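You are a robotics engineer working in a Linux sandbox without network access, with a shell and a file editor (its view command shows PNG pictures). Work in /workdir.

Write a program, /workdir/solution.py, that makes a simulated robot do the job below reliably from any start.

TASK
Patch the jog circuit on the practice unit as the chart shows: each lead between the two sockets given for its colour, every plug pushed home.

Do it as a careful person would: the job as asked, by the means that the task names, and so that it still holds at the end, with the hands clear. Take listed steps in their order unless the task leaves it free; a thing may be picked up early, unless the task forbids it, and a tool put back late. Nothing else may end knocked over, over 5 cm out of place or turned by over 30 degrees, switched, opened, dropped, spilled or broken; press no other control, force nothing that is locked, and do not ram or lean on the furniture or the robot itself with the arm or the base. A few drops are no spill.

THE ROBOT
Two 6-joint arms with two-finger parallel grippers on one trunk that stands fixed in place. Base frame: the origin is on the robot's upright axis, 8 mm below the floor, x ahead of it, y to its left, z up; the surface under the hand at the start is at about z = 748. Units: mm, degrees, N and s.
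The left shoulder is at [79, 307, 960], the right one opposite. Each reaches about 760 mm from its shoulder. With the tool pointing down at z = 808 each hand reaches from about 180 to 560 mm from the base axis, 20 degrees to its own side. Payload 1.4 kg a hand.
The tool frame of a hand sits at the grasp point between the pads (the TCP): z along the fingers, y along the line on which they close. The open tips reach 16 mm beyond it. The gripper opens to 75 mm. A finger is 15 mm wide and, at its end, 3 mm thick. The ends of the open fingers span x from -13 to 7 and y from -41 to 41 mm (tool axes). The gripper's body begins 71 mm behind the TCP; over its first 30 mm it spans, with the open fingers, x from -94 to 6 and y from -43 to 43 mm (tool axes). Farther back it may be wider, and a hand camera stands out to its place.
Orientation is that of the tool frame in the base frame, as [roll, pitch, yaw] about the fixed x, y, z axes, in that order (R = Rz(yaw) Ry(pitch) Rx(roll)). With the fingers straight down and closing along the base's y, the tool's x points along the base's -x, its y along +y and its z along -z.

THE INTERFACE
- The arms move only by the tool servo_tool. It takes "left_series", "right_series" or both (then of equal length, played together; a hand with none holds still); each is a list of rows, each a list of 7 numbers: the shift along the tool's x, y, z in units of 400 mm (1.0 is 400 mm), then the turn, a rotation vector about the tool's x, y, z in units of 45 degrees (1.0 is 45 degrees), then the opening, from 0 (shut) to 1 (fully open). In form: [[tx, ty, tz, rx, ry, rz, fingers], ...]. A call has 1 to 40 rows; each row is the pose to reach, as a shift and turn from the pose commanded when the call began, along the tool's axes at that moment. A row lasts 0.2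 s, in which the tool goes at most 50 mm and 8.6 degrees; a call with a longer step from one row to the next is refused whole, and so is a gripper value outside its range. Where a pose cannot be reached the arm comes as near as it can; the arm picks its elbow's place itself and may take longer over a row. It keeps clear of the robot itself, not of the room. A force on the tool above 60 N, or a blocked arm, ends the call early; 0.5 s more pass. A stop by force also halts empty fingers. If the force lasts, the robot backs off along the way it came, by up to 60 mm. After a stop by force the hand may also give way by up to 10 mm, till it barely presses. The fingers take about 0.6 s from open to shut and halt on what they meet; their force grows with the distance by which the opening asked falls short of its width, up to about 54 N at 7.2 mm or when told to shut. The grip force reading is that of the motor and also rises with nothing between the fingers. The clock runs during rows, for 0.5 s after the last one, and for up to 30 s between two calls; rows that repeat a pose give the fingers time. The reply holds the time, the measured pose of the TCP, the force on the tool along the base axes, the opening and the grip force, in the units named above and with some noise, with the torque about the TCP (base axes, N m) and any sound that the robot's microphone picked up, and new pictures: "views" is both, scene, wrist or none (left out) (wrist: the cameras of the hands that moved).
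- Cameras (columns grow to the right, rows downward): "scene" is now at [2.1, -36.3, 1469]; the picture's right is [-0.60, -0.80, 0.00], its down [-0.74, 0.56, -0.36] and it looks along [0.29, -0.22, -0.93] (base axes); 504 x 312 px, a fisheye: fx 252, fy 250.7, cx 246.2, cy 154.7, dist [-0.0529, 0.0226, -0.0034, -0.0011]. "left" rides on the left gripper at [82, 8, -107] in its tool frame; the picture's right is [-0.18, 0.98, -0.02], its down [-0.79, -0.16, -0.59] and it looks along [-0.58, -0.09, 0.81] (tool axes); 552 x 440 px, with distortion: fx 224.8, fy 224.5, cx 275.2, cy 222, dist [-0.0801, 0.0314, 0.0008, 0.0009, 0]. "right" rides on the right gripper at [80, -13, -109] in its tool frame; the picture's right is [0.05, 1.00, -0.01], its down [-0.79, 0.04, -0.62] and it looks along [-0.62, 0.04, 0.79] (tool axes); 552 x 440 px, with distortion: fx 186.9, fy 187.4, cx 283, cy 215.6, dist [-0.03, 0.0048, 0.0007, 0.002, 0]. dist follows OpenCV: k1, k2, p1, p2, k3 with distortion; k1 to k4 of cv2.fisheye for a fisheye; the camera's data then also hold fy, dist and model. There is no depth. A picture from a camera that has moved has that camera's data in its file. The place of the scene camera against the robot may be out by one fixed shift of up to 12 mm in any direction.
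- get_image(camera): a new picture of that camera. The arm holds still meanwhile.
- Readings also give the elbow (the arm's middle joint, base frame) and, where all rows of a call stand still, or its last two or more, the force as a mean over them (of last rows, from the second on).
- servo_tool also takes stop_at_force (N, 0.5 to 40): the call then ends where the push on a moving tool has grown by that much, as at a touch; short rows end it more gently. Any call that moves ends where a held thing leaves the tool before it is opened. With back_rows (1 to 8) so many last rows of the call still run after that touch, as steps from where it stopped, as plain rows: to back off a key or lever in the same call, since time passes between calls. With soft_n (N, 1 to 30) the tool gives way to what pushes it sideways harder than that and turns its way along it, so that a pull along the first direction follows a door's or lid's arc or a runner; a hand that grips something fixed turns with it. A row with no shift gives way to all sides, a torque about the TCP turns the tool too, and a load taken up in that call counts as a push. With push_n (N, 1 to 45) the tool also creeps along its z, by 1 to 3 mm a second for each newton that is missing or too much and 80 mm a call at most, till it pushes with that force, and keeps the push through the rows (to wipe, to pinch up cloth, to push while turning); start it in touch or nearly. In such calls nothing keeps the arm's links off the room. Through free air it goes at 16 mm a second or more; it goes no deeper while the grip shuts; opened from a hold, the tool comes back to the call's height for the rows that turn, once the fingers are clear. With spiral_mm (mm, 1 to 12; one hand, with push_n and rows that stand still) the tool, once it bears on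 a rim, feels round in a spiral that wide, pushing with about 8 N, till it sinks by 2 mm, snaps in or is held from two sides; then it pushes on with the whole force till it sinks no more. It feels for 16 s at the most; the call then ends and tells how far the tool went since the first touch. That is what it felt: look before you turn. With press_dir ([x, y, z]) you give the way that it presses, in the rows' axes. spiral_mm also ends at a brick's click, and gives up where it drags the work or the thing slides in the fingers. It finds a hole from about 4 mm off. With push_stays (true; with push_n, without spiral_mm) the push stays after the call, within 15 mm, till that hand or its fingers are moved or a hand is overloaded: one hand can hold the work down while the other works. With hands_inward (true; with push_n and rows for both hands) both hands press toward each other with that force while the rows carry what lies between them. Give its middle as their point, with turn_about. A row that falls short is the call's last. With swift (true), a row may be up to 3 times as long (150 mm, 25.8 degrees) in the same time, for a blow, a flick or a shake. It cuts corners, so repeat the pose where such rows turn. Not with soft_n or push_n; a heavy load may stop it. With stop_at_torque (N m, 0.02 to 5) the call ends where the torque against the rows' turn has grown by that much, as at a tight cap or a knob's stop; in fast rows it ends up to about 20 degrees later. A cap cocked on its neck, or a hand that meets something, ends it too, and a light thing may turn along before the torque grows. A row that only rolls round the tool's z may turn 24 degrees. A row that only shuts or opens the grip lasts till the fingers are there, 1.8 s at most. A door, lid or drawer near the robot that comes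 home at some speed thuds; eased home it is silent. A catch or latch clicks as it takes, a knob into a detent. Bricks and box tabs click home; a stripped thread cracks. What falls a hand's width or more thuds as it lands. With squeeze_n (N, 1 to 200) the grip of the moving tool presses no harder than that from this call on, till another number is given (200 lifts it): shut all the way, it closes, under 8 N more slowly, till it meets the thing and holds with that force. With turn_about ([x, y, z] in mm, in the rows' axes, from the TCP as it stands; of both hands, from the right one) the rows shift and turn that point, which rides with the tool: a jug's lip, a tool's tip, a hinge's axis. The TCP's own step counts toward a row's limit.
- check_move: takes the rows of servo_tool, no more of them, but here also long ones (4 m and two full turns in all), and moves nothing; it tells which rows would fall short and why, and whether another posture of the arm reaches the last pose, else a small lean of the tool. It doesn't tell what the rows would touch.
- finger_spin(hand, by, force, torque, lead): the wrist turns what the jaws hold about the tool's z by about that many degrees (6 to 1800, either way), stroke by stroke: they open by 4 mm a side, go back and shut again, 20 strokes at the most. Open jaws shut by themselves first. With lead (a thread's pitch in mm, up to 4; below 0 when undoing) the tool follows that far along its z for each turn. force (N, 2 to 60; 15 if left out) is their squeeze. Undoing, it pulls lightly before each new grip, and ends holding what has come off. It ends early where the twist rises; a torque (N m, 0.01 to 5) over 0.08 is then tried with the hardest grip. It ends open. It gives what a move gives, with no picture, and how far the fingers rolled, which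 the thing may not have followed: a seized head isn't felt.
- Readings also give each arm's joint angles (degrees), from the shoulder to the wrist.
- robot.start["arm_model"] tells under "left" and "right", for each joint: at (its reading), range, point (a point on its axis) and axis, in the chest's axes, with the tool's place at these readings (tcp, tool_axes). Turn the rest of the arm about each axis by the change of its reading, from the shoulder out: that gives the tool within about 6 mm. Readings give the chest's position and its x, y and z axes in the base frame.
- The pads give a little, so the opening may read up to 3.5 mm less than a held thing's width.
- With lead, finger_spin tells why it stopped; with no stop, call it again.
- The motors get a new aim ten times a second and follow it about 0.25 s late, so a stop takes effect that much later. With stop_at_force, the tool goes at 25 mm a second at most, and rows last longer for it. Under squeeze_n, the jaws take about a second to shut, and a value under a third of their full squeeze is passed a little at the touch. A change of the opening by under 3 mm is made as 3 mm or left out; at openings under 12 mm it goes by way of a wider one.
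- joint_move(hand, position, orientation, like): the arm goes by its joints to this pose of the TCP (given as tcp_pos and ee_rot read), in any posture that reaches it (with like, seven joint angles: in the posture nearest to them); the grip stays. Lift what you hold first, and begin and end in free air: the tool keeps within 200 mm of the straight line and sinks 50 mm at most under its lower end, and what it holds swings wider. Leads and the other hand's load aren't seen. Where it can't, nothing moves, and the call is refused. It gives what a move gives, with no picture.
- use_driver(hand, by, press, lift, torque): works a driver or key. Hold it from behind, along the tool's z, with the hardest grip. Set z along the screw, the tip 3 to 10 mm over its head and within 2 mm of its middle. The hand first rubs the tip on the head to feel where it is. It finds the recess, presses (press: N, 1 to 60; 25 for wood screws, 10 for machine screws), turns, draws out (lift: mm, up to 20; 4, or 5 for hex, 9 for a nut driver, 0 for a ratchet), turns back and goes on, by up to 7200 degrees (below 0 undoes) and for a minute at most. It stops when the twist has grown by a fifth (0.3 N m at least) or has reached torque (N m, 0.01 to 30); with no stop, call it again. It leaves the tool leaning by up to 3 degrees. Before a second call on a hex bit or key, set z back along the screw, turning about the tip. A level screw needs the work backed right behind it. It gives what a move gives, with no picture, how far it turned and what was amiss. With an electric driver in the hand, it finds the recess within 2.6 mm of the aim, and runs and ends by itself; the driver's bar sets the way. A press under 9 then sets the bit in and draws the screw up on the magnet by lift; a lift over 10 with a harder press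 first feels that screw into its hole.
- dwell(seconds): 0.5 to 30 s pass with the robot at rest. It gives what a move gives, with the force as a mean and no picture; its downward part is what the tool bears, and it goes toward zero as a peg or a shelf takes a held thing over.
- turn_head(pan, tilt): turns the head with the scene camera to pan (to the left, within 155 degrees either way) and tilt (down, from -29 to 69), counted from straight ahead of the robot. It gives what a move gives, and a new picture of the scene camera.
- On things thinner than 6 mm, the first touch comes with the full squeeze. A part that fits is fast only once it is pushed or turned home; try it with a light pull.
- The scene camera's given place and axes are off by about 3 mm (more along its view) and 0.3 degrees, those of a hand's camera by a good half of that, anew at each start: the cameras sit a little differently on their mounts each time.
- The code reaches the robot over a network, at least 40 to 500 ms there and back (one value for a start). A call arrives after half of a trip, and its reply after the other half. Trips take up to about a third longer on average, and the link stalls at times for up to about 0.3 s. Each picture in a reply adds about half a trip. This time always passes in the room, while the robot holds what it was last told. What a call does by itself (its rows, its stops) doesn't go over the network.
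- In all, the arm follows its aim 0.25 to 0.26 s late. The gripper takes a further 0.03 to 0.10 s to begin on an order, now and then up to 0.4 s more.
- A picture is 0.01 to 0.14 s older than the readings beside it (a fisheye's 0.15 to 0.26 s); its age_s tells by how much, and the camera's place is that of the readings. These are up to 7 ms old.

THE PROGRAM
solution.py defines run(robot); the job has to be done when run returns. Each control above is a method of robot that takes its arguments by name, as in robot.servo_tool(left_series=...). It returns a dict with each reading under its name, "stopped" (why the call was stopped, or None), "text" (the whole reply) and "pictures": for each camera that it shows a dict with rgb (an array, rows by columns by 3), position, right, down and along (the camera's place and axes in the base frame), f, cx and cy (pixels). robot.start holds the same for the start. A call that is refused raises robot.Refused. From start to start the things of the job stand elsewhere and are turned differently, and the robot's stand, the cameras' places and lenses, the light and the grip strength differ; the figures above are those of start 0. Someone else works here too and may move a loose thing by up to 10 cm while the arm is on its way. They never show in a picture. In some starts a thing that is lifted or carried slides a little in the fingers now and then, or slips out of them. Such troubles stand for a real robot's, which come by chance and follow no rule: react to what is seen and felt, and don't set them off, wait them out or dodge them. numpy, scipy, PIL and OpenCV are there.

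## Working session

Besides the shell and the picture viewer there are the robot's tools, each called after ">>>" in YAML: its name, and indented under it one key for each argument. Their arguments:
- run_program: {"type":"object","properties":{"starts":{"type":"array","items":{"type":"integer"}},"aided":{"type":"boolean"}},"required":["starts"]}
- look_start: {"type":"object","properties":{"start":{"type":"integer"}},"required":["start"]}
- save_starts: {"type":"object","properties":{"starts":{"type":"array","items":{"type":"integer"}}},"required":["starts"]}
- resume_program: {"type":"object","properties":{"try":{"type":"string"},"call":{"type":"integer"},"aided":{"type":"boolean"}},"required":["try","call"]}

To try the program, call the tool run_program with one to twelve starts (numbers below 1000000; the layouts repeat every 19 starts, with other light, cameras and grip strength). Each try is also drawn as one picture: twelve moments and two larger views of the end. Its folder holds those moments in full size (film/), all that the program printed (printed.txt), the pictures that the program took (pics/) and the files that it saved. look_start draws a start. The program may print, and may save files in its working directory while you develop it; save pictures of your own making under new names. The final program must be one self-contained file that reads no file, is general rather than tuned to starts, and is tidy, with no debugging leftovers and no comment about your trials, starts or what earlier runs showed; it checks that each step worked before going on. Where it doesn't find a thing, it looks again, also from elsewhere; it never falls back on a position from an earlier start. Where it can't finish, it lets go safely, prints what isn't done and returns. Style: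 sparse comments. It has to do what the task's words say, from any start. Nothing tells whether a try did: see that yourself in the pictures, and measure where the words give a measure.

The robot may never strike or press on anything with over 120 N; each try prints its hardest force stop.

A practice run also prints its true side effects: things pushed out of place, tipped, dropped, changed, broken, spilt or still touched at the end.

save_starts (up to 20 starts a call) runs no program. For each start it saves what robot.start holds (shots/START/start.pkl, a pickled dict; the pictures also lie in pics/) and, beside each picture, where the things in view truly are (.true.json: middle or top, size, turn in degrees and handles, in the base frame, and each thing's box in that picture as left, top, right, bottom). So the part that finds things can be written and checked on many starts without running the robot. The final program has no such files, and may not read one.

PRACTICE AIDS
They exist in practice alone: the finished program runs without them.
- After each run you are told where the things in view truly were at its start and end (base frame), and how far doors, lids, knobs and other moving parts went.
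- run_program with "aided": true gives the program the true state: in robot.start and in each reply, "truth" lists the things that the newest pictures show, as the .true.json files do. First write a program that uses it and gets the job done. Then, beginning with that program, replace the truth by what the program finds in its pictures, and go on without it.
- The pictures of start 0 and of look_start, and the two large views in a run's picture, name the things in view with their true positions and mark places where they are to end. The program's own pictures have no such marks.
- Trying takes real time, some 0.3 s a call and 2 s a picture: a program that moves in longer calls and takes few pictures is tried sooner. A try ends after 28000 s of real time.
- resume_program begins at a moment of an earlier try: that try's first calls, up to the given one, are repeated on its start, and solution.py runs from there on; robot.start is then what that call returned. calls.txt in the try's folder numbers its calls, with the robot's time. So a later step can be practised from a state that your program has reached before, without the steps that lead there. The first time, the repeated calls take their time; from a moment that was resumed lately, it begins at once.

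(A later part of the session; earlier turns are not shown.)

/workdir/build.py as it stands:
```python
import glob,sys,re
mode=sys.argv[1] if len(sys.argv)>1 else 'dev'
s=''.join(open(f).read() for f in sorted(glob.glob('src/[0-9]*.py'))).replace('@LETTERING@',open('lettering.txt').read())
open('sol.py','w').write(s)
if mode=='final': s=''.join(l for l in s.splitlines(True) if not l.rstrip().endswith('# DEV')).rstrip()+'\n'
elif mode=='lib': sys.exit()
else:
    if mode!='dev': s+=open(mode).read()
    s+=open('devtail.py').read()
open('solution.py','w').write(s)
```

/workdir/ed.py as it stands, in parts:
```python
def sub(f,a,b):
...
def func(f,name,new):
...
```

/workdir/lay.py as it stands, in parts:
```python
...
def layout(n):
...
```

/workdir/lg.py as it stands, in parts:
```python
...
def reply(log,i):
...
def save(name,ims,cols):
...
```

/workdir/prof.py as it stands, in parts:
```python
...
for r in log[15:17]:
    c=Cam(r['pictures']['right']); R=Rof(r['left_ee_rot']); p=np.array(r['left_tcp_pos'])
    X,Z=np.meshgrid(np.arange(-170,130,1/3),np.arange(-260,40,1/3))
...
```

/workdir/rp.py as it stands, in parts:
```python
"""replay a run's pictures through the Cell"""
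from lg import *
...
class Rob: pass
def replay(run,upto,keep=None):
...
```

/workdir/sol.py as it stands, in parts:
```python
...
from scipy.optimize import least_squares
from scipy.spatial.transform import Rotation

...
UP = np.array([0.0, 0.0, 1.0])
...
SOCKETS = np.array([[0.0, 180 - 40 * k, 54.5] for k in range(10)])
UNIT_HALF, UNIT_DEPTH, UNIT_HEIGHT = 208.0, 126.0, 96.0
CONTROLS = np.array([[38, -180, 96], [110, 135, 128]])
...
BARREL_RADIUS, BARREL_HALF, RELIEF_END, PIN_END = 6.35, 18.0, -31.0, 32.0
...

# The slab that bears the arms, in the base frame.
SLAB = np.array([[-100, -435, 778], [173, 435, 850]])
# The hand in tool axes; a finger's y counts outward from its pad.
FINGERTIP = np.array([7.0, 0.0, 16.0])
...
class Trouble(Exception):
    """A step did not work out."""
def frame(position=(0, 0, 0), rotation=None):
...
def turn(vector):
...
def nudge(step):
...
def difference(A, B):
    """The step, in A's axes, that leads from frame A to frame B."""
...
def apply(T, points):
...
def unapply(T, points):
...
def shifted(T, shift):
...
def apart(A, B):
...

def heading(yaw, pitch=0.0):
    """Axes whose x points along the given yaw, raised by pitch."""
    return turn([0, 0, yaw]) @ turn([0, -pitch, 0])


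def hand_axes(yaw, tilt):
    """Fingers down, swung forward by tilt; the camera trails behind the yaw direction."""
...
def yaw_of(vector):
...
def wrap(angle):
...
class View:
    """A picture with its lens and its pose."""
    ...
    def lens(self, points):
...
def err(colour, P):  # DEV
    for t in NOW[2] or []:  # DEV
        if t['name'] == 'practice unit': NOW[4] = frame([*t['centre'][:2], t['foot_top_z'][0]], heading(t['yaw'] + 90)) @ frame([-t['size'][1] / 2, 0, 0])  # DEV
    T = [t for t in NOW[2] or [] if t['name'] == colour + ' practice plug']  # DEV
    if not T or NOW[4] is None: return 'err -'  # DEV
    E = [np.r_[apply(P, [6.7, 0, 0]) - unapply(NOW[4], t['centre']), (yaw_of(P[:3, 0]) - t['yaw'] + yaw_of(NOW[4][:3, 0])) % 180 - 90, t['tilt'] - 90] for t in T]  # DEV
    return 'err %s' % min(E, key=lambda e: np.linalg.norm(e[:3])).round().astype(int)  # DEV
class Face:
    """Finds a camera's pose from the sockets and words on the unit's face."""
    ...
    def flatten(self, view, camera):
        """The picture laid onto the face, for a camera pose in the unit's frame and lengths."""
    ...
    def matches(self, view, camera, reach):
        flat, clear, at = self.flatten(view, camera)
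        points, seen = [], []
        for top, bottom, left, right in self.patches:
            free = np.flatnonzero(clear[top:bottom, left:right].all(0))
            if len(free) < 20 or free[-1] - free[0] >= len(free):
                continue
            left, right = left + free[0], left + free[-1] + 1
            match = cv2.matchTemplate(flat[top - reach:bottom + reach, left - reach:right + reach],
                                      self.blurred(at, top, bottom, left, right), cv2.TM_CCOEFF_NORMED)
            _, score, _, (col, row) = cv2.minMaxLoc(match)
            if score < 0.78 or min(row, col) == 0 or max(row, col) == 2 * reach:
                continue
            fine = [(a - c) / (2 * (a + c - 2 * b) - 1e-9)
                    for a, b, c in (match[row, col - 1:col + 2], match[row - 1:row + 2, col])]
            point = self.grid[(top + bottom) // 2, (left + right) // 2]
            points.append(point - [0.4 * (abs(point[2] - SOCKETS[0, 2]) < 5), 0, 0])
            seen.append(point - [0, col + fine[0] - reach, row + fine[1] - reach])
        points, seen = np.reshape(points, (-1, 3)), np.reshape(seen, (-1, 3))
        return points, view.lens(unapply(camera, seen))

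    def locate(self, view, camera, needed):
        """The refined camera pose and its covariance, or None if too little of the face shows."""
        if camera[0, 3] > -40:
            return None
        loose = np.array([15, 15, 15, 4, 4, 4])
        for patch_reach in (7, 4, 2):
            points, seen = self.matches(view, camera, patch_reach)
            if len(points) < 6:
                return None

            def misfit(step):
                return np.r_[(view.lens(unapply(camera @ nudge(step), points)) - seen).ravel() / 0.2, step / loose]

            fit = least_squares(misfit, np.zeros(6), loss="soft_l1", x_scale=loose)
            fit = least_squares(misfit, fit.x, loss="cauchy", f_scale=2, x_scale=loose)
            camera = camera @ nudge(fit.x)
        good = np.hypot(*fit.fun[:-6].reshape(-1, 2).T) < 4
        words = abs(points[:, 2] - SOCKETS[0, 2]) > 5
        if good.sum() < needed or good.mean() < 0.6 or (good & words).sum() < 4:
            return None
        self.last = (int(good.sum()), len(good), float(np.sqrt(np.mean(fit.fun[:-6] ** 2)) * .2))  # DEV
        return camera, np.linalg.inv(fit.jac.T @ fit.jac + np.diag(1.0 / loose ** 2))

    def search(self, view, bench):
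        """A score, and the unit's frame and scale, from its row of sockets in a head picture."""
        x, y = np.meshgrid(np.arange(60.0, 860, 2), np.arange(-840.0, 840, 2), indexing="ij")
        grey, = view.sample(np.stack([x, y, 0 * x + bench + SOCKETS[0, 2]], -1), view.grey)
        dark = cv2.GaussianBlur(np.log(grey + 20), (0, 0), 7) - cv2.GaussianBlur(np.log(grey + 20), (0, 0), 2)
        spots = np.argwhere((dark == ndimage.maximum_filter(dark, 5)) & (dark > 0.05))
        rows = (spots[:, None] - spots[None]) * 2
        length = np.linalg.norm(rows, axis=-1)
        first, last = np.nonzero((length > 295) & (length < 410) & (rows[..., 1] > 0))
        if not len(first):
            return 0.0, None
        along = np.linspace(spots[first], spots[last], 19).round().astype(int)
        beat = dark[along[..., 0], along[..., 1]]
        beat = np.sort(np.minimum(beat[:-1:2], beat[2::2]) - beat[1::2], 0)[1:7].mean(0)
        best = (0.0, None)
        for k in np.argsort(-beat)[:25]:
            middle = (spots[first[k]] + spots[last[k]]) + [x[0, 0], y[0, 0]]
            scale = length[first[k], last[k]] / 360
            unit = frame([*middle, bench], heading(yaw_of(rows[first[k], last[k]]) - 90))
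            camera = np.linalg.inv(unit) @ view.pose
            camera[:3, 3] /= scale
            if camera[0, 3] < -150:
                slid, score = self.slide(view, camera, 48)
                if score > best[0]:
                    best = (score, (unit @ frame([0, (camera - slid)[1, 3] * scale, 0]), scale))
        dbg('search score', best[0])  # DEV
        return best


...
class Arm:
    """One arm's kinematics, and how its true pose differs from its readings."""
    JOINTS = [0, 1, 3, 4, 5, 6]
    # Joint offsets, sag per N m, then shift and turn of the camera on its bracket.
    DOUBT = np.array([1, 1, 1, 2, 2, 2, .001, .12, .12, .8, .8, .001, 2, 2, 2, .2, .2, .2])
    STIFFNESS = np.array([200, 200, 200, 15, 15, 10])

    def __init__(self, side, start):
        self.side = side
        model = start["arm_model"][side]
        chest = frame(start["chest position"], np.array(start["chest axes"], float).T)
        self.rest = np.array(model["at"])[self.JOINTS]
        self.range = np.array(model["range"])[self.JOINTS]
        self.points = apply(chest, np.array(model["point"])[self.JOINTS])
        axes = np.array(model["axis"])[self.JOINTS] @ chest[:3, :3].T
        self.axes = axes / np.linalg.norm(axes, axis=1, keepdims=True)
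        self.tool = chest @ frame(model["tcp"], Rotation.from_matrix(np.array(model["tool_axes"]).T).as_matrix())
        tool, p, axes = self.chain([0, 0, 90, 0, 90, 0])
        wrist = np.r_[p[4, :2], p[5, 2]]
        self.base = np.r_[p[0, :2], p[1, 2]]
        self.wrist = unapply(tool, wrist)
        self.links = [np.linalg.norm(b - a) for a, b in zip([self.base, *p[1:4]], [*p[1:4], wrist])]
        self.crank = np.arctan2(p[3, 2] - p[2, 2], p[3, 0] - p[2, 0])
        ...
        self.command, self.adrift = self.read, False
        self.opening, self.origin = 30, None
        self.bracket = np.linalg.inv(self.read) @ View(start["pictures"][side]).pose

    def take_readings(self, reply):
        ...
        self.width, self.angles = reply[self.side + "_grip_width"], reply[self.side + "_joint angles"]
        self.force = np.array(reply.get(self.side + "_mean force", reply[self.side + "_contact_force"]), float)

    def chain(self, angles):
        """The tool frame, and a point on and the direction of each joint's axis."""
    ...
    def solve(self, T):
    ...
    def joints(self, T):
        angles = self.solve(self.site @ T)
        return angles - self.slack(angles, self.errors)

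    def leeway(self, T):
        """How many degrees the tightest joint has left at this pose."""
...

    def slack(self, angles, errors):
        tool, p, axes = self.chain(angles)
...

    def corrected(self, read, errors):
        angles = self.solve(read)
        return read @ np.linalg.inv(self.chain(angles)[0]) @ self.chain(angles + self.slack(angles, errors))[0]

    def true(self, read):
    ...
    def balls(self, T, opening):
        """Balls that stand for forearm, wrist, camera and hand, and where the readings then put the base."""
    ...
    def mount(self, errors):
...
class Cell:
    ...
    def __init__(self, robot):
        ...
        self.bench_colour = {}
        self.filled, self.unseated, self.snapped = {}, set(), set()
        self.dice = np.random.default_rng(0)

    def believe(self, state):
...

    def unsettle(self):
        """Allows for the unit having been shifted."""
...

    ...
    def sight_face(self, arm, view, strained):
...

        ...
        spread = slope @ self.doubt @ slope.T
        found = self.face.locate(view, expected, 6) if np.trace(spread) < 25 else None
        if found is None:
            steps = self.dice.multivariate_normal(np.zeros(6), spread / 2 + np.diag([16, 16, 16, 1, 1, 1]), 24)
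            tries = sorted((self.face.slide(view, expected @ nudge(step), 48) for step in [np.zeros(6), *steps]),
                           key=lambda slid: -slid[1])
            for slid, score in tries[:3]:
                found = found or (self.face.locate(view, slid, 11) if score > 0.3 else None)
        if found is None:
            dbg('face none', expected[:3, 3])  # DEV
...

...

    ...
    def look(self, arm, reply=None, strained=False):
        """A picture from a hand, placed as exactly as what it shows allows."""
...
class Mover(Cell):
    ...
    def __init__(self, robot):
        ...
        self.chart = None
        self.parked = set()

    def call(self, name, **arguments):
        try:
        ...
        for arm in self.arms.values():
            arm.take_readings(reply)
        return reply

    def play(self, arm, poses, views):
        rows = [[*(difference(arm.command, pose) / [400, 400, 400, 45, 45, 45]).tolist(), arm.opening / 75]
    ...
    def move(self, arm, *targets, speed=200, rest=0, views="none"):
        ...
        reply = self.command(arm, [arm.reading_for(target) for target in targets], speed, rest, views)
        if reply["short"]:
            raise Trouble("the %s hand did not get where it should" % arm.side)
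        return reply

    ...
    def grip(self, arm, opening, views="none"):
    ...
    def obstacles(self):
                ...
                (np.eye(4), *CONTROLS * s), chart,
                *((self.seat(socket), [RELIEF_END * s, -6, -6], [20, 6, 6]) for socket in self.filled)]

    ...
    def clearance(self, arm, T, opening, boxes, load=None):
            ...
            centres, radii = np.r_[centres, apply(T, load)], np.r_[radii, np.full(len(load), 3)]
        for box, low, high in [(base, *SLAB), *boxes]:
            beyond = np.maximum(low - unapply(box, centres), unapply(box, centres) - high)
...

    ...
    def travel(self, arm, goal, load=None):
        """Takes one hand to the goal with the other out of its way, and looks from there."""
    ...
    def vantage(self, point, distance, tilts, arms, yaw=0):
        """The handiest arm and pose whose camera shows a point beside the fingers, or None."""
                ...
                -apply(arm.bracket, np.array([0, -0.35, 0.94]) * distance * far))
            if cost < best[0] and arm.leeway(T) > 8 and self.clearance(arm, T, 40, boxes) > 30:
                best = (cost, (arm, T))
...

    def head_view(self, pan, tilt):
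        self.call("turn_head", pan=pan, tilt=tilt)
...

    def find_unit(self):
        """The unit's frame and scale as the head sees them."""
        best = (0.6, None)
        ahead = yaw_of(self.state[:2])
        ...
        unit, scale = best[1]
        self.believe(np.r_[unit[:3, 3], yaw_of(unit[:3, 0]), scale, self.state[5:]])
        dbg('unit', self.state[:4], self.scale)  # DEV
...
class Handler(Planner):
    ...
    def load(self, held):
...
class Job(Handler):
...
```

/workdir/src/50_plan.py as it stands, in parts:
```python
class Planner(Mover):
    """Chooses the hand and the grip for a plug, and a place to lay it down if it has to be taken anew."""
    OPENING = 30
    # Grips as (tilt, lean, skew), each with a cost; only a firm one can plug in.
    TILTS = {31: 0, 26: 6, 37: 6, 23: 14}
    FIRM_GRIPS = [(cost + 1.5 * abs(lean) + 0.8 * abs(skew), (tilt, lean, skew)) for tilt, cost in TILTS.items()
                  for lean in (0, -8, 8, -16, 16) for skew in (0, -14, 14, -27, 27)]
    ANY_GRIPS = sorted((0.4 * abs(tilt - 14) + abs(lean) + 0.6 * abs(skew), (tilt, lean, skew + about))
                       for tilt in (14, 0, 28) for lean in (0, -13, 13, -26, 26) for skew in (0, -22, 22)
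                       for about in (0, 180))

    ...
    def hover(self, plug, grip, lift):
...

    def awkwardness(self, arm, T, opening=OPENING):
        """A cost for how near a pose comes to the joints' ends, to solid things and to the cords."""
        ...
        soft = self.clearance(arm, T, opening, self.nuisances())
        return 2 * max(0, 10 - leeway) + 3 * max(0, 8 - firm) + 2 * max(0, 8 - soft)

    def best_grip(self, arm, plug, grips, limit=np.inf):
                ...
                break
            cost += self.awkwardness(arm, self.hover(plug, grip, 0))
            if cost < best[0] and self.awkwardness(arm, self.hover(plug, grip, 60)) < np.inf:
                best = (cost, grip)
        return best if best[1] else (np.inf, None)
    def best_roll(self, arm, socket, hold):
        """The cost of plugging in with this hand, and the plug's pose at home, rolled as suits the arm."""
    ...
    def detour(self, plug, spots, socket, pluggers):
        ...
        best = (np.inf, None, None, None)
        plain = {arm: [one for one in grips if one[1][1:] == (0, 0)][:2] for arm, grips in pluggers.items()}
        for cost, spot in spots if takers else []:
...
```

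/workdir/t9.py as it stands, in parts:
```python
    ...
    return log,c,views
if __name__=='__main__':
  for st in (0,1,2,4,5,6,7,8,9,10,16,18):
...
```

```bash
cd /workdir && cat > t18.py <<'E'
from rp import *
log=load('14/16'); rob=Rob(); rob.start=reply(log,0)
ims=[]
for i in (5,6,7,9):
    c=Job(rob)
    s,(unit,scale)=c.face.search(View(reply(log,4)['pictures']['scene']),742); c.believe(np.r_[unit[:3,3],yaw_of(unit[:3,0]),scale,c.state[5:]])
    a=c.arms['left']; a.take_readings(log[i][2])
    sl=c.face.slide; rec=[]
    def slide(v,cam,r):
        o=sl(v,cam,r); rec.append(o); return o
    c.face.slide=slide
    v=c.look(a,reply(log,i))
    rec.sort(key=lambda o:-o[1])
    print(i,v.anchored,getattr(c.face,'last',None),c.state[:5])
    for cam,s in rec[:4]:
        p,_=c.face.matches(v,cam,7); print('  ',round(s,2),cam[:3,3],len(p))
    f,cl,_=c.face.flatten(v,rec[0][0]); ims.append(f*(0.5+0.5*cl))
save('v/m.png',ims,2)
E
python3 build.py lib; python3 t18.py
```

```text
5 False None [387.2 371.5 742.   57.2   0.9]
   0.17 [-248.4  130.5  195.6] 2
   0.17 [-248.8   28.8  169.8] 3
   0.16 [-236.1   23.1  190.3] 3
   0.16 [-229.4  113.7  177.3] 3
6 False None [387.2 371.5 742.   57.2   0.9]
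   0.17 [-248.2  129.9  195.8] 2
   0.17 [-235.9   22.5  188.6] 2
   0.17 [-248.7   28.2  169.1] 3
   0.16 [-229.3  113.1  177.6] 5
7 False None [387.2 371.5 742.   57.2   0.9]
   0.17 [-176.2   53.3  262. ] 8
   0.16 [-152.2  -18.7  285.1] 3
   0.16 [-194.1   66.2  274.7] 5
   0.15 [-150.8   52.7  278.5] 5
9 False None [387.2 371.5 742.   57.2   0.9]
   0.31 [-180.4  114.1  217.8] 4
   0.2 [-189.1  117.6  228.4] 4
   0.18 [-178.9   75.4  207.3] 6
   0.17 [-178.1   64.8  202.8] 3
```

View /workdir/v/m.png

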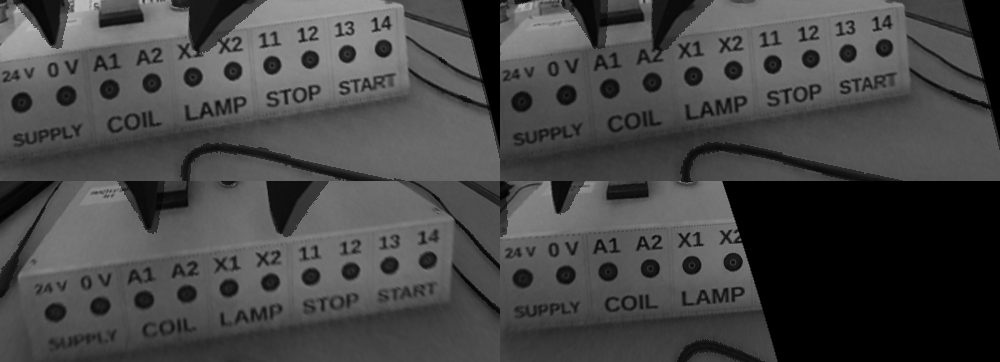

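```bash
cd /workdir && cat > p1.py <<'E'
from ed import *
sub('20','''        points, seen = [], []
        for top, bottom''','''        points, seen, tried = [], [], 0
        for top, bottom''')
sub('20','''            left, right = left + free[0], left + free[-1] + 1
''','''            left, right, tried = left + free[0], left + free[-1] + 1, tried + 1
''')
sub('20','return points, view.lens(unapply(camera, seen))','return points, view.lens(unapply(camera, seen)), tried')
sub('20','def locate(self, view, camera, needed):','def locate(self, view, camera, needed, share):')
sub('20','points, seen = self.matches(view, camera, patch_reach)','points, seen, tried = self.matches(view, camera, patch_reach)')
sub('20','if good.sum() < needed or','if good.sum() < max(needed, share * tried) or')
sub('20','self.last = (int(good.sum()), len(good),','self.last = (int(good.sum()), tried,')
sub('20','''    def search(self, view, bench):''','''    def hunt(self, view, camera, spread):
        """Like locate, for a pose that is known only within the given covariance."""
        dice, best = np.random.default_rng(0), self.slide(view, camera, 48)
        for width in (0.7, 1, 1.5, 2, 2):
            for around, share, count in ((camera, width, 20), (None, 0.4, 10), (None, 0.2, 6)):
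                for step in dice.multivariate_normal(np.zeros(6), spread * share ** 2, count):
                    slid = self.slide(view, (best[0] if around is None else around) @ nudge(step), 48)
                    best = max(best, slid, key=lambda one: one[1])
            found = self.locate(view, best[0], 9, 0.7) if best[1] > 0.3 else None
            self.note = (width, best[1])  # DEV
            if found:
                return found
        return None

    def search(self, view, bench):''')
sub('40','''        found = self.face.locate(view, expected, 6) if np.trace(spread) < 25 else None
        if found is None:
            steps = self.dice.multivariate_normal(np.zeros(6), spread / 2 + np.diag([16, 16, 16, 1, 1, 1]), 24)
            tries = sorted((self.face.slide(view, expected @ nudge(step), 48) for step in [np.zeros(6), *steps]),
                           key=lambda slid: -slid[1])
            for slid, score in tries[:3]:
                found = found or (self.face.locate(view, slid, 11) if score > 0.3 else None)
''','''        found = self.face.locate(view, expected, 6, 0.5) if np.trace(spread) < 25 else None
        found = found or self.face.hunt(view, expected, spread + np.diag([32, 32, 32, 2, 2, 2]))
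''')
sub('40','''        self.dice = np.random.default_rng(0)
''','')
E
python3 p1.py; python3 build.py lib; cat > t18.py <<'E'
from rp import *
import sol
def d(*a):
    if a[0].startswith(('face','SURP','tips')): print(*[round(float(x),1) if isinstance(x,float) else x for x in a])
sol.dbg=d
t=time.time()
log,c,V=replay(sys.argv[1],int(sys.argv[2]))
print(time.time()-t)
for a in c.arms.values(): print(a.errors)
E
python3 t18.py 14/16 70
```

```text
face left (29, 29) [-10.7   2.1  -7.9  -2.4   0.9  -8.9] 10.7 [366.6 370.9 738.9  57.7] 921.5
face left (30, 30) [-5.7 -4.7  2.4  0.6  0.5  0.4] 5.3 [364.  364.9 747.2  56.4] 902.9
face left (18, 18) [-0.1  0.8  2.2 -0.1  0.2 -0.5] 5.3 [364.2 364.3 743.6  56.2] 914.8
face left (29, 29) [-1.   0.4  0.2 -0.  -0.3  0.4] 3.5 [363.7 363.1 744.5  56.1] 911.9
face right (30, 30) [-37.4  12.1  13.3  -1.3   2.9  -1.6] 17.7 [363.8 371.9 745.7  57.9] 915.6
face left (26, 26) [-2.4  0.7 -0.5 -0.2  0.2  0.3] 4.4 [364.3 370.8 747.6  57.6] 910.1
face left (30, 30) [-12.4   8.7   2.8  -0.2  -0.2  -1.3] 37.7 [369.9 372.2 753.6  58.1] 929.3
face left (24, 24) [ 3.1 -1.9 -0.5  0.5  0.1  0.2] 18.4 [369.8 371.8 753.8  58. ] 929.2
face left (11, 15) [-2.4  1.8 -1.6 -0.2  0.5  0.7] 12.8 [370.4 371.6 754.8  57.8] 928.4
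face left (24, 24) [ 3.7 -2.7 -0.9  0.3 -0.1 -0.2] 20.9 [369.2 371.3 754.7  57.8] 925.6
face left (9, 9) [-1.8 -1.   2.5 -0.3 -0.8 -0.5] 17.9 [368.4 371.5 754.2  57.8] 926.2
face none [-96.9 -37.8 140.5]
face left (6, 6) [ 0.6 -1.7  0.6 -0.1 -0.3 -0.5] 6.8 [368.6 371.8 753.1  57.9] 926.9
face left (14, 14) [-2.5 -0.3  1.4 -0.1  0.2 -0.1] 5.7 [368.4 372.4 751.3  57.9] 927.2
face left (23, 23) [ 4.5 -2.5 -0.4  0.3 -0.1  0.1] 31.7 [367.9 372.1 751.2  57.9] 925.7
face left (9, 9) [-1.4 -1.1 -0.1 -0.1 -0.4 -0.1] 6.3 [367.8 372.  751.5  57.9] 925.4
face left (9, 9) [-1.3 -0.9  0.5 -0.1 -0.4 -0.1] 6.6 [367.7 372.  751.5  57.8] 925.4
face left (6, 6) [-0.7 -0.9  0.8 -0.  -0.3 -0.1] 4.5 [367.6 372.  751.1  57.9] 925.6
face left (9, 9) [ 0.  -0.8 -0.8 -0.  -0.  -0.1] 2.0 [367.6 372.  751.2  57.8] 925.5
face left (19, 19) [-0.6 -2.4 -2.1 -0.3 -0.3 -0.1] 10.9 [367.6 372.1 751.1  57.8] 925.7
face left (20, 20) [ 0.5  1.3 -0.8  0.4  0.2  0.2] 3.5 [367.6 372.  751.2  57.8] 925.9
face left (10, 10) [ 0.6  0.3 -0.6 -0.1  0.1  0.7] 6.3 [367.5 372.2 751.6  57.8] 925.7
face left (7, 7) [-1.5  1.3 -0.5  0.1  0.1  0.8] 7.5 [367.3 372.4 751.1  57.9] 925.4
face left (7, 7) [-1.1  1.4 -0.8  0.1 -0.   0.7] 5.8 [367.2 372.6 750.9  57.9] 925.1
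face left (8, 8) [-1.1  1.6 -0.3  0.1  0.3  0.5] 3.2 [367.1 372.7 750.8  57.9] 925.0
face left (24, 24) [ 0.8 -2.2 -1.7  0.  -0.3 -0.1] 12.6 [367.2 372.5 750.8  57.8] 924.9
face left (23, 23) [ 0.6 -1.1  0.2  0.  -0.  -0.2] 3.1 [367.2 372.4 750.9  57.8] 924.9
face left (22, 22) [ 0.3 -0.9  0.6 -0.   0.  -0.2] 3.0 [367.2 372.4 750.9  57.8] 924.9
face left (22, 22) [ 0.7 -1.   1.5 -0.1  0.1 -0.2] 7.4 [367.1 372.4 750.9  57.8] 924.8
12.493113040924072
[-1.6 -0.2 -1.2  6.8  0.4 -5.2  0.   0.   0.1 -0.1  1.2  0.   2.2 -1.9 -4.5  0.1  0.  -0.1]
[ 2.4 -0.   0.2  0.9  1.6  3.7  0.  -0.   0.   0.2 -0.  -0.   0.4  1.5 -0.3  0.  -0.   0. ]
```

```bash
cd /workdir && cat > t19.py <<'E'
from rp import *
import sol
S=[]
loc=Face.locate
def locate(self,v,*a):
    o=loc(self,v,*a)
    if o: v.raw=o
    return o
Face.locate=locate
log,c,V=replay(sys.argv[1],int(sys.argv[2]))
u=[t for r in log[:30] for t in (r[2].get('truth') or []) if t['name']=='practice unit'][0]; s=u['size'][0]/416.5; print(u,s)
for i,v in V.items():
    if not hasattr(v,'raw') or np.trace(v.raw[1][:3,:3])>float(sys.argv[3]): continue
    a=v.arm; cam=v.unit@frame(v.raw[0][:3,3]*s,v.raw[0][:3,:3])
    tool=cam@np.linalg.inv(a.bracket)
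    q=a.solve(v.read); e=np.zeros(18); e[6:12]=1
    print(i,a.side[0],q.round(),a.solve(tool)-q,a.slack(q,e)[1:],(tool-v.read)[:3,3].round())
E
python3 t19.py 14/16 70 2
```

```text
{'name': 'practice unit', 'centre': [421.0, 407.0, 804.0], 'size': [379.0, 115.0, 115.0], 'yaw': -33.0, 'tilt': 0, 'foot_top_z': [747.0, 862.0]} 0.9099639855942377
5 l [  9. -20. 146.  35. 126.  60.] [ 1.6  7.4 -4.6  4.5  0.6 -2.3] [ 2.5  5.4  0.6 -0.4  0. ] [-2. -3. -6.]
6 l [  9. -20. 146.  35. 126.  60.] [ 1.5  7.4 -4.6  4.5  0.6 -2.3] [ 2.5  5.4  0.6 -0.4 -0. ] [-2. -3. -6.]
7 l [-10.   4. 114.  51. 101.  46.] [ 2.1  4.9 -5.4  6.8  0.4 -2.1] [ 5.9  5.4  0.4 -0.1 -0. ] [-3. -9. -0.]
8 l [-10.   4. 114.  52. 101.  46.] [ 2.   5.  -5.6  6.9  0.4 -2.1] [ 6.   5.4  0.4 -0.1 -0. ] [-3. -9.  0.]
9 l [-17. -17. 139.  45. 119.  77.] [ 4.7  6.7 -4.7  6.8  0.6  0.7] [ 2.8  5.4  0.5 -0.4 -0. ] [ -2. -17.  -5.]
10 l [ -5. -24. 143.  26.  99.  19.] [ 2.6  5.9 -3.1  3.6  1.8 -1.7] [ 2.5  6.1  1.1 -0.1 -0. ] [ -3.  -5. -12.]
18 l [-51. -14. 130.  53.  90.  10.] [ 6.   2.1 -1.2  5.2  0.4  1.8] [ 3.3  5.4  0.4 -0.  -0. ] [  4. -27.  -1.]
19 l [ 29.  51.  52.  68. 125.  89.] [ -0.6   7.2 -12.6  12.    0.1  -5.1] [12.2  5.5  0.3 -0.4 -0. ] [-9. 11. -6.]
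20 l [  1.   8. 111.  53.  94.  62.] [ 1.1  5.3 -6.3  6.8  0.6 -3.2] [ 6.5  5.3  0.3 -0.  -0. ] [-2. -3. -1.]
21 l [-64.   5. 114.  50.  89.  -2.] [ 4.1  0.9 -0.1  5.6 -0.3  0.1] [ 6.2  5.4  0.4  0.  -0. ] [  7. -31.  -3.]
24 l [ 20.  24. 111.  28.  81. -34.] [-1.1  4.1 -6.2  8.1  0.6 -5.2] [8.5 5.  0.6 0.1 0. ] [ 3. 12. -3.]
33 l [ 21.  27. 114.  22.  81. -34.] [-0.8  3.8 -6.2  8.4  0.6 -5.2] [8.6 4.7 0.6 0.1 0. ] [ 2. 10. -2.]
35 l [  8.  12. 136.  20. 102.  68.] [ 0.6  4.5 -6.3  7.9  0.3 -3.9] [ 6.   4.2  0.5 -0.1 -0. ] [-3. -1. -2.]
41 l [ 16.  30. 102.  31.  81. -32.] [-0.7  4.3 -6.9  8.6  0.6 -4.8] [9.4 5.2 0.6 0.1 0. ] [ 1. 10. -3.]
42 l [ 16.  33. 106.  24.  81. -33.] [-0.8  3.9 -6.9  8.9  0.6 -4.9] [9.5 4.8 0.6 0.1 0. ] [ 2. 10. -2.]
47 l [ 16.  36. 107.  19.  81. -33.] [-0.7  3.5 -6.8  9.1  0.6 -4.9] [9.6 4.6 0.6 0.1 0. ] [ 2. 10. -1.]
49 l [ 16.  32. 105.  26.  81. -33.] [-0.6  4.  -6.9  8.9  0.5 -4.9] [9.5 4.9 0.6 0.1 0. ] [ 1.  9. -2.]
51 l [ 18.  44.  85.  41. 103.  79.] [-0.8  5.3 -9.6 10.6  0.2 -5. ] [11.   5.1  0.4 -0.2 -0. ] [-4. 10. -2.]
56 l [ -7.   1. 142.  43. 116. 105.] [ 2.7  5.9 -6.1  7.3 -0.6 -1.1] [ 4.1  4.  -0.1 -0.3 -0. ] [  0. -12.   2.]
67 l [ 13.  20. 117.  25. 120.  72.] [-0.1  5.  -7.4  8.9  0.2 -4.2] [ 7.9  4.9  0.6 -0.4 -0. ] [-2.  3. -5.]
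68 l [ 12.  23. 119.  19. 119.  70.] [ 0.2  4.7 -7.4  9.2  0.2 -4.1] [ 8.   4.7  0.6 -0.4 -0. ] [-2.  1. -5.]
69 l [ 11.  23. 119.  19. 119.  69.] [ 0.3  4.6 -7.4  9.3  0.2 -4.1] [ 8.1  4.7  0.6 -0.4 -0. ] [-3.  0. -5.]
70 l [ 10.  23. 118.  19. 117.  68.] [ 0.5  4.6 -7.5  9.4  0.2 -3.9] [ 8.1  4.7  0.6 -0.3 -0. ] [-3. -1. -4.]
```

```bash
cd /workdir && ls runs | tr '\n' ' '; cat > t20.py <<'E'
from rp import *
import sol,multiprocessing as mp
loc=Face.locate
def locate(self,v,*a):
    o=loc(self,v,*a)
    if o: v.raw=o
    return o
Face.locate=locate
def get(run):
    cv2.setNumThreads(1)
    log,c,V=replay(run,70 if run=='14/16' else 140)
    u=[t for r in log[:30] for t in (r[2].get('truth') or []) if t['name']=='practice unit'][0]; s=u['size'][0]/416.5
    D={}
    for i,v in V.items():
        f=next(log[j][2] for j in range(i,-1,-1) if 'left_ee_rot' in log[j][2])[v.arm.side+'_contact_force']
        if hasattr(v,'raw') and np.trace(v.raw[1][:3,:3])<3 and np.linalg.norm(f)<7 and v.width>20: D.setdefault(v.arm.side,[]).append((v.read,v.unit@frame(v.raw[0][:3,3]*s,v.raw[0][:3,:3])))
    return run,{k:(c.arms[k],d) for k,d in D.items()}
if __name__=='__main__':
    R=mp.Pool(4).map(get,['14/16','14/0','14/3','13/11'])
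    pickle.dump(R,open('cal.pkl','wb'))
E
nproc; time python3 t20.py; cat > t21.py <<'E'
from rp import *
for run,D in pickle.load(open('cal.pkl','rb')):
  for side,(a,d) in D.items():
    print(run,side,len(d),a.base,a.wrist,np.array(a.links))
    for name,pb,pt in (('plain',.01,.01),('base',30,.01),('tool',.01,30)):
        def res(x):
            r=[difference(cam,shifted(a.corrected(read,x[:18]),x[18:21])@frame(x[21:24])@a.mount(x[:18]))/[1,1,1,.25,.25,.25] for read,cam in d]
            return np.r_[np.concatenate(r),x[:18]/Arm.DOUBT/1.5,x[18:21]/pb,x[21:]/pt]
        f=least_squares(res,np.zeros(24)); x=f.x
        print('  ',name,round(np.sqrt(np.mean(f.fun[:-24]**2)),2),x[:6],x[7:11]*10,x[12:15],x[18:21] if pb>1 else x[21:])
E
python3 t21.py
```

```text
002_start3 003_start3 005_start3 006_start3 007_start3 008_start0 008_start1 008_start10 008_start16 008_start18 008_start2 008_start4 008_start5 008_start6 008_start7 008_start8 008_start9 009_start16 010_start3 011_start0 011_start11 011_start3 012_start0 012_start11 012_start3 013_start11 013_start3 014_start0 014_start16 014_start18 014_start3 015_start11 015_start3 2
14/16 left 18 [ 59.9 300.1 960. ] [ -43.9   -0.  -166.4] [ 20.  264.  252.2  74. ]
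   plain 4.52 [ -0.6   5.  -11.4  10.1   0.9  -4.4] [ -2.2   9.6 -34.1  23.5] [ 8.7 -9.6  7.7] [ 0. -0.  0.]
   base 1.33 [-0.5 -0.5 -1.8  7.1  0.5 -4.6] [ 0.4  2.6 -5.3 15.8] [ 1.6 -1.8 -5. ] [24.6 -5.9 -8.2]
   tool 4.52 [ -0.6   5.  -11.4  10.4   0.9  -4.7] [ -2.2   9.4 -33.4  25.1] [ 0.1 -0.1  0.1] [  9.  -10.2   8.7]
14/0 right 20 [  60.1 -300.1  959.9] [ -44.    -0.  -166.4] [ 20.  264.  252.2  74. ]
   plain 0.75 [ 0.3 -1.6  1.7 -0.8  1.1  2.5] [ 1.4 -2.9  9.8 -7. ] [0.7 0.  1.9] [0. 0. 0.]
   base 0.61 [ 0.1 -0.7  0.1 -0.8  1.1  2.3] [ 1.  -0.7  7.4 -4.5] [-1.9 -0.4  2.8] [-4.6  1.1  1.4]
   tool 0.75 [ 0.3 -1.6  1.6 -0.8  1.1  2.5] [ 1.5 -2.9 10.  -6.9] [ 0. -0.  0.] [ 0.7 -0.   2. ]
14/0 left 6 [ 60.1 299.9 959.9] [ -44.     0.  -166.3] [ 20.  264.  252.3  74. ]
   plain 0.58 [ 1.6 -2.   1.1 -2.6  1.6  0.4] [ 0.6  0.9 -1.4  4.6] [2.7 1.2 1.6] [0. 0. 0.]
   base 0.35 [ 0.7 -0.4  0.  -3.   1.3 -0.4] [0.2 0.4 1.8 2.9] [1.3 0.2 1.4] [-9.3  1.2  2. ]
   tool 0.56 [ 1.5 -2.2  1.  -2.3  1.6  0.4] [ 0.6  0.7 -0.1  4.8] [0. 0. 0.] [3.6 1.2 3.1]
14/3 left 20 [ 60.1 300.  960.1] [ -44.    -0.  -166.4] [ 20.  264.1 252.2  74. ]
   plain 0.98 [-0.5  0.8 -2.4  1.4 -0.8  0.2] [0.1 3.1 1.5 8.5] [-0.3 -3.  -2.1] [-0. -0. -0.]
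   base 0.49 [-0.6 -0.7 -0.4  1.  -0.7  0.1] [0.8 1.5 5.  6.5] [ 2.  -2.5 -1.8] [ 5.9 -1.8  0.8]
   tool 0.98 [-0.5  0.8 -2.4  1.4 -0.8  0.1] [0.  3.1 1.3 8.4] [-0. -0. -0.] [-0.3 -3.2 -2.3]
14/3 right 6 [  60.1 -300.   960.1] [ -44.     0.  -166.4] [ 20.  264.  252.2  73.9]
   plain 0.91 [ 0.6 -1.9  0.8 -1.7  0.6  3.4] [ 0.8  0.1  6.  -2.3] [ 0.8 -0.3 -0.3] [ 0. -0. -0.]
   base 0.38 [ 0.2  0.2 -0.1 -2.1  0.6  3.1] [ 0.1  0.1  6.  -4.6] [-1.7  1.5 -0.1] [-7.6 -2.9  3.4]
   tool 0.91 [ 0.6 -1.9  0.8 -1.7  0.6  3.4] [ 0.8  0.1  6.  -2.4] [ 0. -0. -0.] [ 0.9 -0.3 -0.4]
13/11 left 16 [ 60.  300.1 959.9] [ -44.    -0.  -166.3] [ 20.1 264.  252.2  74. ]
   plain 0.94 [-0.  -3.6  2.1 -2.2 -0.6 -0.2] [ 2.2  0.   8.3 12. ] [0.5 0.5 1.5] [0. 0. 0.]
   base 0.75 [-0.3 -1.6  0.4 -1.9 -0.5 -0.4] [ 1.3  0.5  6.6 13.7] [ 0.5 -0.3  2. ] [-5.8  2.1  1.9]
   tool 0.94 [-0.  -3.6  2.1 -2.2 -0.6 -0.2] [ 2.2 -0.   8.5 12.2] [0. 0. 0.] [0.6 0.5 1.7]
13/11 right 4 [  60.2 -299.9  959.9] [ -44.    -0.  -166.3] [ 20.  264.  252.2  74. ]
   plain 0.29 [-0.6  0.8 -1.   1.6  0.1 -2.9] [ 0.1 -0.4  4.6 -0.4] [ 0.7  1.6 -0. ] [ 0.  0. -0.]
   base 0.15 [-0.3  0.1 -0.1  1.6  0.2 -2.6] [-0.   0.2  2.1  0.7] [ 0.8  1.3 -0.6] [ 5.1  1.9 -0.8]
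   tool 0.28 [-0.6  0.7 -1.   1.7  0.1 -2.9] [ 0.1 -0.5  4.2 -0.3] [0. 0. 0.] [1.1 2.  0.4]
real	0m56.063s
user	1m26.671s
sys	0m3.228s
```

```bash
cd /workdir && cp -r src src_v2 && cat > p2.py <<'E'
from ed import *
sub('10','from scipy.spatial.transform','from scipy.spatial.distance import cdist\nfrom scipy.spatial.transform')
sub('10','''# The slab that bears the arms, in the base frame.
SLAB = np.array([[-100, -435, 778], [173, 435, 850]])
''','''# The slab that bears the arms, and the shoulders on it, in the base frame.
SLAB = np.array([[-100, -435, 778], [173, 435, 850]])
SHOULDERS = [np.array([[-15, y - 75, 850], [138, y + 75, 1015]]) for y in (-300, 300)]
''')
sub('30','''    # Joint offsets, sag per N m, then shift and turn of the camera on its bracket.
    DOUBT = np.array([1, 1, 1, 2, 2, 2, .001, .12, .12, .8, .8, .001, 2, 2, 2, .2, .2, .2])''','''    # Joint offsets, sag per N m, shift and turn of the camera on its bracket, and a shift of the whole arm.
    DOUBT = np.array([.7, .9, .9, 3.5, 2.5, 3.5, .001, .12, .12, .8, .9, .001, 2, 2, 2.5, .2, .2, .2, 12, 8, 6])''')
sub('30','''        angles = self.solve(self.site @ T)
        return angles - self.slack''','''        angles = self.solve(shifted(self.site @ T, -self.errors[18:]))
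        return angles - self.slack''')
sub('30','''        return read @ np.linalg.inv(self.chain(angles)[0]) @ self.chain(angles + self.slack(angles, errors))[0]
''','''        bent = self.chain(angles + self.slack(angles, errors))[0]
        return shifted(read @ np.linalg.inv(self.chain(angles)[0]) @ bent, errors[18:])
''')
sub('30','self.opening, self.origin = 30, None','self.opening, self.origin, self.mishaps = 30, None, []')
sub('30','''    def slack(self''','''    def misgivings(self, T):
        """How often something has gone wrong at about this pose."""
        return sum(apart(T, bad) < 25 and np.trace(T[:3, :3].T @ bad[:3, :3]) > 2.9 for bad in self.mishaps)

    def slack(self''')
func('40','unsettle','''
    def unsettle(self, pushed=0):
        """Allows for the unit having been shifted, by about so much away from the robot."""
        self.believe(np.r_[apply(self.unit, [pushed, 0, 0]), self.state[3:]])
        self.doubt[[0, 1, 3], [0, 1, 3]] += [400, 400, 25]
''')
sub('40','''        self.filled, self.unseated, self.snapped = {}, set(), set()
''','''        self.filled, self.presses, self.unseated, self.snapped = {}, {}, set(), set()
''')
sub('45','''        self.parked = set()
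''','''        self.parked = set()
        self.bystander, self.snap_heard = None, False
''')
sub('45','''            arm.take_readings(reply)
        return reply
''','''            arm.take_readings(reply)
        self.snap_heard |= "snap" in reply["text"]
        return reply
''')
sub('45','''        if reply["short"]:
            raise Trouble("the %s hand did not''','''        if reply["short"]:
            arm.mishaps.append(targets[-1])
            raise Trouble("the %s hand did not''')
sub('45','[RELIEF_END * s, -6, -6], [20, 6, 6])','[RELIEF_END * s - 7, -6, -6], [20, 6, 6])')
sub('45','''        for box, low, high in [(base, *SLAB), *boxes]:''','''        if self.bystander is not None:
            gaps.append(gap_between((centres, radii), self.bystander))
        for box, low, high in [*((base, *part) for part in (SLAB, *SHOULDERS)), *boxes]:''')
sub('10','''def heading(''','''def gap_between(balls, others):
    return (cdist(balls[0], others[0]) - balls[1][:, None] - others[1]).min()


def heading(''')
sub('45','if cost < best[0] and arm.leeway(T) > 8 and self.clearance(arm, T, 40, boxes) > 30:','if cost < best[0] and arm.leeway(T) > 8 and self.clearance(arm, T, 40, boxes) > 30 + 99 * arm.misgivings(T):')
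sub('45','''    def head_view(self''','''    def peek(self, point, distance, tilts, arms, yaw=0, opening=30):
        """A hand's view of a point, or None if no hand gets to a place for it."""
        for _ in range(2):
            place = self.vantage(point, distance, tilts, arms, yaw)
            if place is None:
                break
            place[0].opening = opening
            try:
                return self.travel(*place)
            except Trouble:
                place[0].mishaps.append(place[1])
        return None

    def head_view(self''')
sub('45','''    def find_unit(self):
        """The unit's frame and scale as the head sees them."""
''','''    def find_unit(self, measured=False):
        """Takes the unit's place from the head's pictures, and its scale too unless that is measured."""
''')
sub('45','yaw_of(unit[:3, 0]), scale, self.state[5:]])','yaw_of(unit[:3, 0]), self.scale if measured else scale, self.state[5:]])')

sub('50','''    OPENING = 30
    # Grips as (tilt, lean, skew), each with a cost; only a firm one can plug in.''','''    # Grips as (tilt, lean, skew, shift toward the pin), each with a cost; only a firm one can plug in.''')
sub('50','0.8 * abs(skew), (tilt, lean, skew))','0.8 * abs(skew), (tilt, lean, skew, 0))')
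sub('50','''    ANY_GRIPS = sorted((0.4 * abs(tilt - 14) + abs(lean) + 0.6 * abs(skew), (tilt, lean, skew + about))
                       for tilt in (14, 0, 28) for lean in (0, -13, 13, -26, 26) for skew in (0, -22, 22)
                       for about in (0, 180))''','''    ANY_GRIPS = sorted((0.4 * abs(tilt - 14) + abs(lean) + 0.6 * abs(skew) + shift, (tilt, lean, skew + about, shift))
                       for tilt in (14, 0, 28, 42) for lean in (0, -13, 13, -26, 26) for skew in (0, -22, 22)
                       for about in (0, 180) for shift in (0, 14))''')
func('50','hold','''
    def hold(self, tilt, lean=0, skew=0, shift=0):
        """The hand's pose in the frame of a plug that it takes off the bench."""
        depth = (BARREL_RADIUS * self.scale - 1.4 - 9 * abs(np.sin(np.radians(lean)))) / np.cos(np.radians(lean))
        tip = frame([np.interp(tilt, [0, 23, 31], [-10, -7.5, -4]), 0, -depth], hand_axes(0, tilt))
        return frame([(shift - 6) * self.scale, 0, 0], turn([lean, 0, 0]) @ heading(skew)) @ tip @ frame(-FINGERTIP)

    def gape(self, grip):
        return 24 + 14 * abs(np.sin(np.radians(grip[2])))
''')
sub('50','def awkwardness(self, arm, T, opening=OPENING):','def awkwardness(self, arm, T, opening):')
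sub('50','3 * max(0, 8 - firm) + 2 * max(0, 8 - soft)','max(0, 8 - firm) ** 2 + 2 * max(0, 8 - soft) + 60 * arm.misgivings(T)')
sub('50','''            cost += self.awkwardness(arm, self.hover(plug, grip, 0))
            if cost < best[0] and self.awkwardness(arm, self.hover(plug, grip, 60)) < np.inf:
''','''            low, high = (self.hover(plug, grip, lift) for lift in (0, 60))
            cost += self.awkwardness(arm, low, self.gape(grip)) + 60 * arm.misgivings(high)
            if cost < best[0] and self.awkwardness(arm, high, self.gape(grip)) < np.inf:
''')
sub('50','one[1][1:] == (0, 0)]','not any(one[1][1:])]')
s=open('src/50_plan.py').read().rstrip()+'''

    def perches(self, arm, socket):
        """Poses in which a hand can bear on the unit's top, each with a cost for how badly that holds it."""
        pushed = (FOOT_SPREAD + SOCKETS[socket, 1] * np.array([1, -1])).clip(1)
        perches = []
        for y, swing, tilt in itertools.product(range(-190, 191, 20), range(-90, 91, 30), (12, 28, 42)):
            point = np.array([17, y, UNIT_HEIGHT]) * self.scale
            strength = ((FOOT_SPREAD * 1.5 + y * np.array([1, -1])) / pushed).min()
            axes = hand_axes(yaw_of(point - unapply(self.unit, arm.base)) + swing, tilt)
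            cost = 150 * max(0, 1.25 - strength) + 0.1 * abs(swing) + 0.03 * (tilt - 12) ** 2
            perches.append((cost, frame(point, axes) @ frame(-FINGERTIP)))
        perches = [(cost + self.awkwardness(arm, shifted(T, 8 * UP), 0), T) for cost, T in perches]
        return sorted(((cost, T) for cost, T in perches if cost < 130), key=lambda perch: perch[0])

    def bracing(self, socket):
        """A hand and tilt to push at a socket, and the other hand with its perch; or None."""
        best = (np.inf, None)
        for arm, holder in itertools.permutations(self.workers, 2):
            perches = self.perches(holder, socket)
            for tilt, base in {37: 0, 31: 2, 45: 4, 23: 10}.items():
                cost, seat = self.best_roll(arm, socket, self.hold(tilt))
                swept = [arm.balls(shifted(seat @ self.hold(tilt), shift), 26) for shift in ([5, 0, 0], [-8, 0, 55])]
                for extra, perch in perches:
                    if base + cost + extra >= best[0]:
                        break
                    if all(gap_between(balls, holder.balls(perch, 0)) > 30 for balls in swept):
                        best = (base + cost + extra, (arm, tilt, holder, perch))
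        self.note = best[0]  # DEV
        return best[1]


'''
open('src/50_plan.py','w').write(s)
sub('10','UNIT_HALF, UNIT_DEPTH, UNIT_HEIGHT = 208.0, 126.0, 96.0','UNIT_HALF, UNIT_DEPTH, UNIT_HEIGHT, FOOT_SPREAD = 208.0, 126.0, 96.0, 190.0')
E
python3 p2.py; python3 build.py lib; cat > t22.py <<'E'
from lay import *
import time,sol
class Rob: pass
for n in (0,3,4,6,12,15,18,35):
    U,s,P,T=layout(n)
    rob=Rob(); rob.start=pickle.load(open(f'shots/{n}/start.pkl','rb')); j=Job(rob)
    j.believe(np.r_[U[:3,3],yaw_of(U[:3,0]),s,j.state[5:]]); j.chart=U@frame([280,0,90]); j.workers=list(j.arms.values())
    t=time.time(); out=[]
    for k in (0,1,2,3,6,7,8,9):
        b=j.bracing(k)
        out.append('%d:'%k+('%s%d/%d,%d,%d c%d'%(b[0].side[0],b[1],apply(b[3],FINGERTIP)[1]/s-SOCKETS[k,1],wrap(yaw_of(b[3][:3,1])-90),np.degrees(np.arccos(-b[3][2,2]))+.1,j.note) if b else '-'))
    print(n,round(time.time()-t),'  '.join(out))
E
python3 t22.py
```

```text
0 24 0:l37/-150,86,28 c73  1:l45/-150,81,28 c80  2:l45/-110,81,42 c82  3:r37/130,-29,12 c77  6:l45/-90,63,42 c74  7:l37/-70,60,42 c45  8:l37/-50,57,42 c52  9:r37/130,-47,42 c83
3 27 0:l37/-130,49,42 c78  1:r37/50,-58,42 c52  2:r37/90,1,12 c41  3:r37/110,-1,12 c60  6:r45/150,-72,28 c88  7:r45/150,-77,28 c83  8:r45/150,-82,28 c80  9:r37/150,-86,28 c73
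4 23 0:l37/-130,72,42 c81  1:l37/-130,70,42 c83  2:l37/-130,67,42 c85  3:l37/-150,92,28 c86  6:r45/130,-79,42 c95  7:r37/170,-79,28 c89  8:r37/170,-83,28 c85  9:r45/130,-59,42 c85
6 28 0:l37/-150,48,42 c92  1:r45/50,6,12 c22  2:r45/70,3,12 c16  3:r37/90,0,12 c47  6:r45/130,-101,28 c82  7:r45/130,-76,28 c73  8:r45/130,-81,28 c71  9:r45/130,-86,28 c69
12 17 0:l37/-190,48,42 c105  1:l37/-150,48,42 c92  2:r45/70,7,12 c22  3:r45/90,5,12 c48  6:l37/-110,96,42 c87  7:r45/110,-71,42 c82  8:r45/150,-71,28 c80  9:r45/130,-78,28 c69
15 21 0:l45/-130,80,28 c69  1:l45/-130,75,28 c71  2:l45/-110,73,42 c82  3:r37/130,-35,12 c77  6:l37/-70,57,42 c53  7:l45/-70,82,28 c38  8:r37/130,-51,42 c80  9:r37/170,-51,42 c94
18 9 0:l45/-170,88,12 c80  1:l45/-90,63,42 c76  2:l45/-90,58,28 c68  3:l45/-50,58,42 c62  6:-  7:-  8:-  9:-
35 8 0:-  1:-  2:-  3:-  6:-  7:-  8:-  9:-
```

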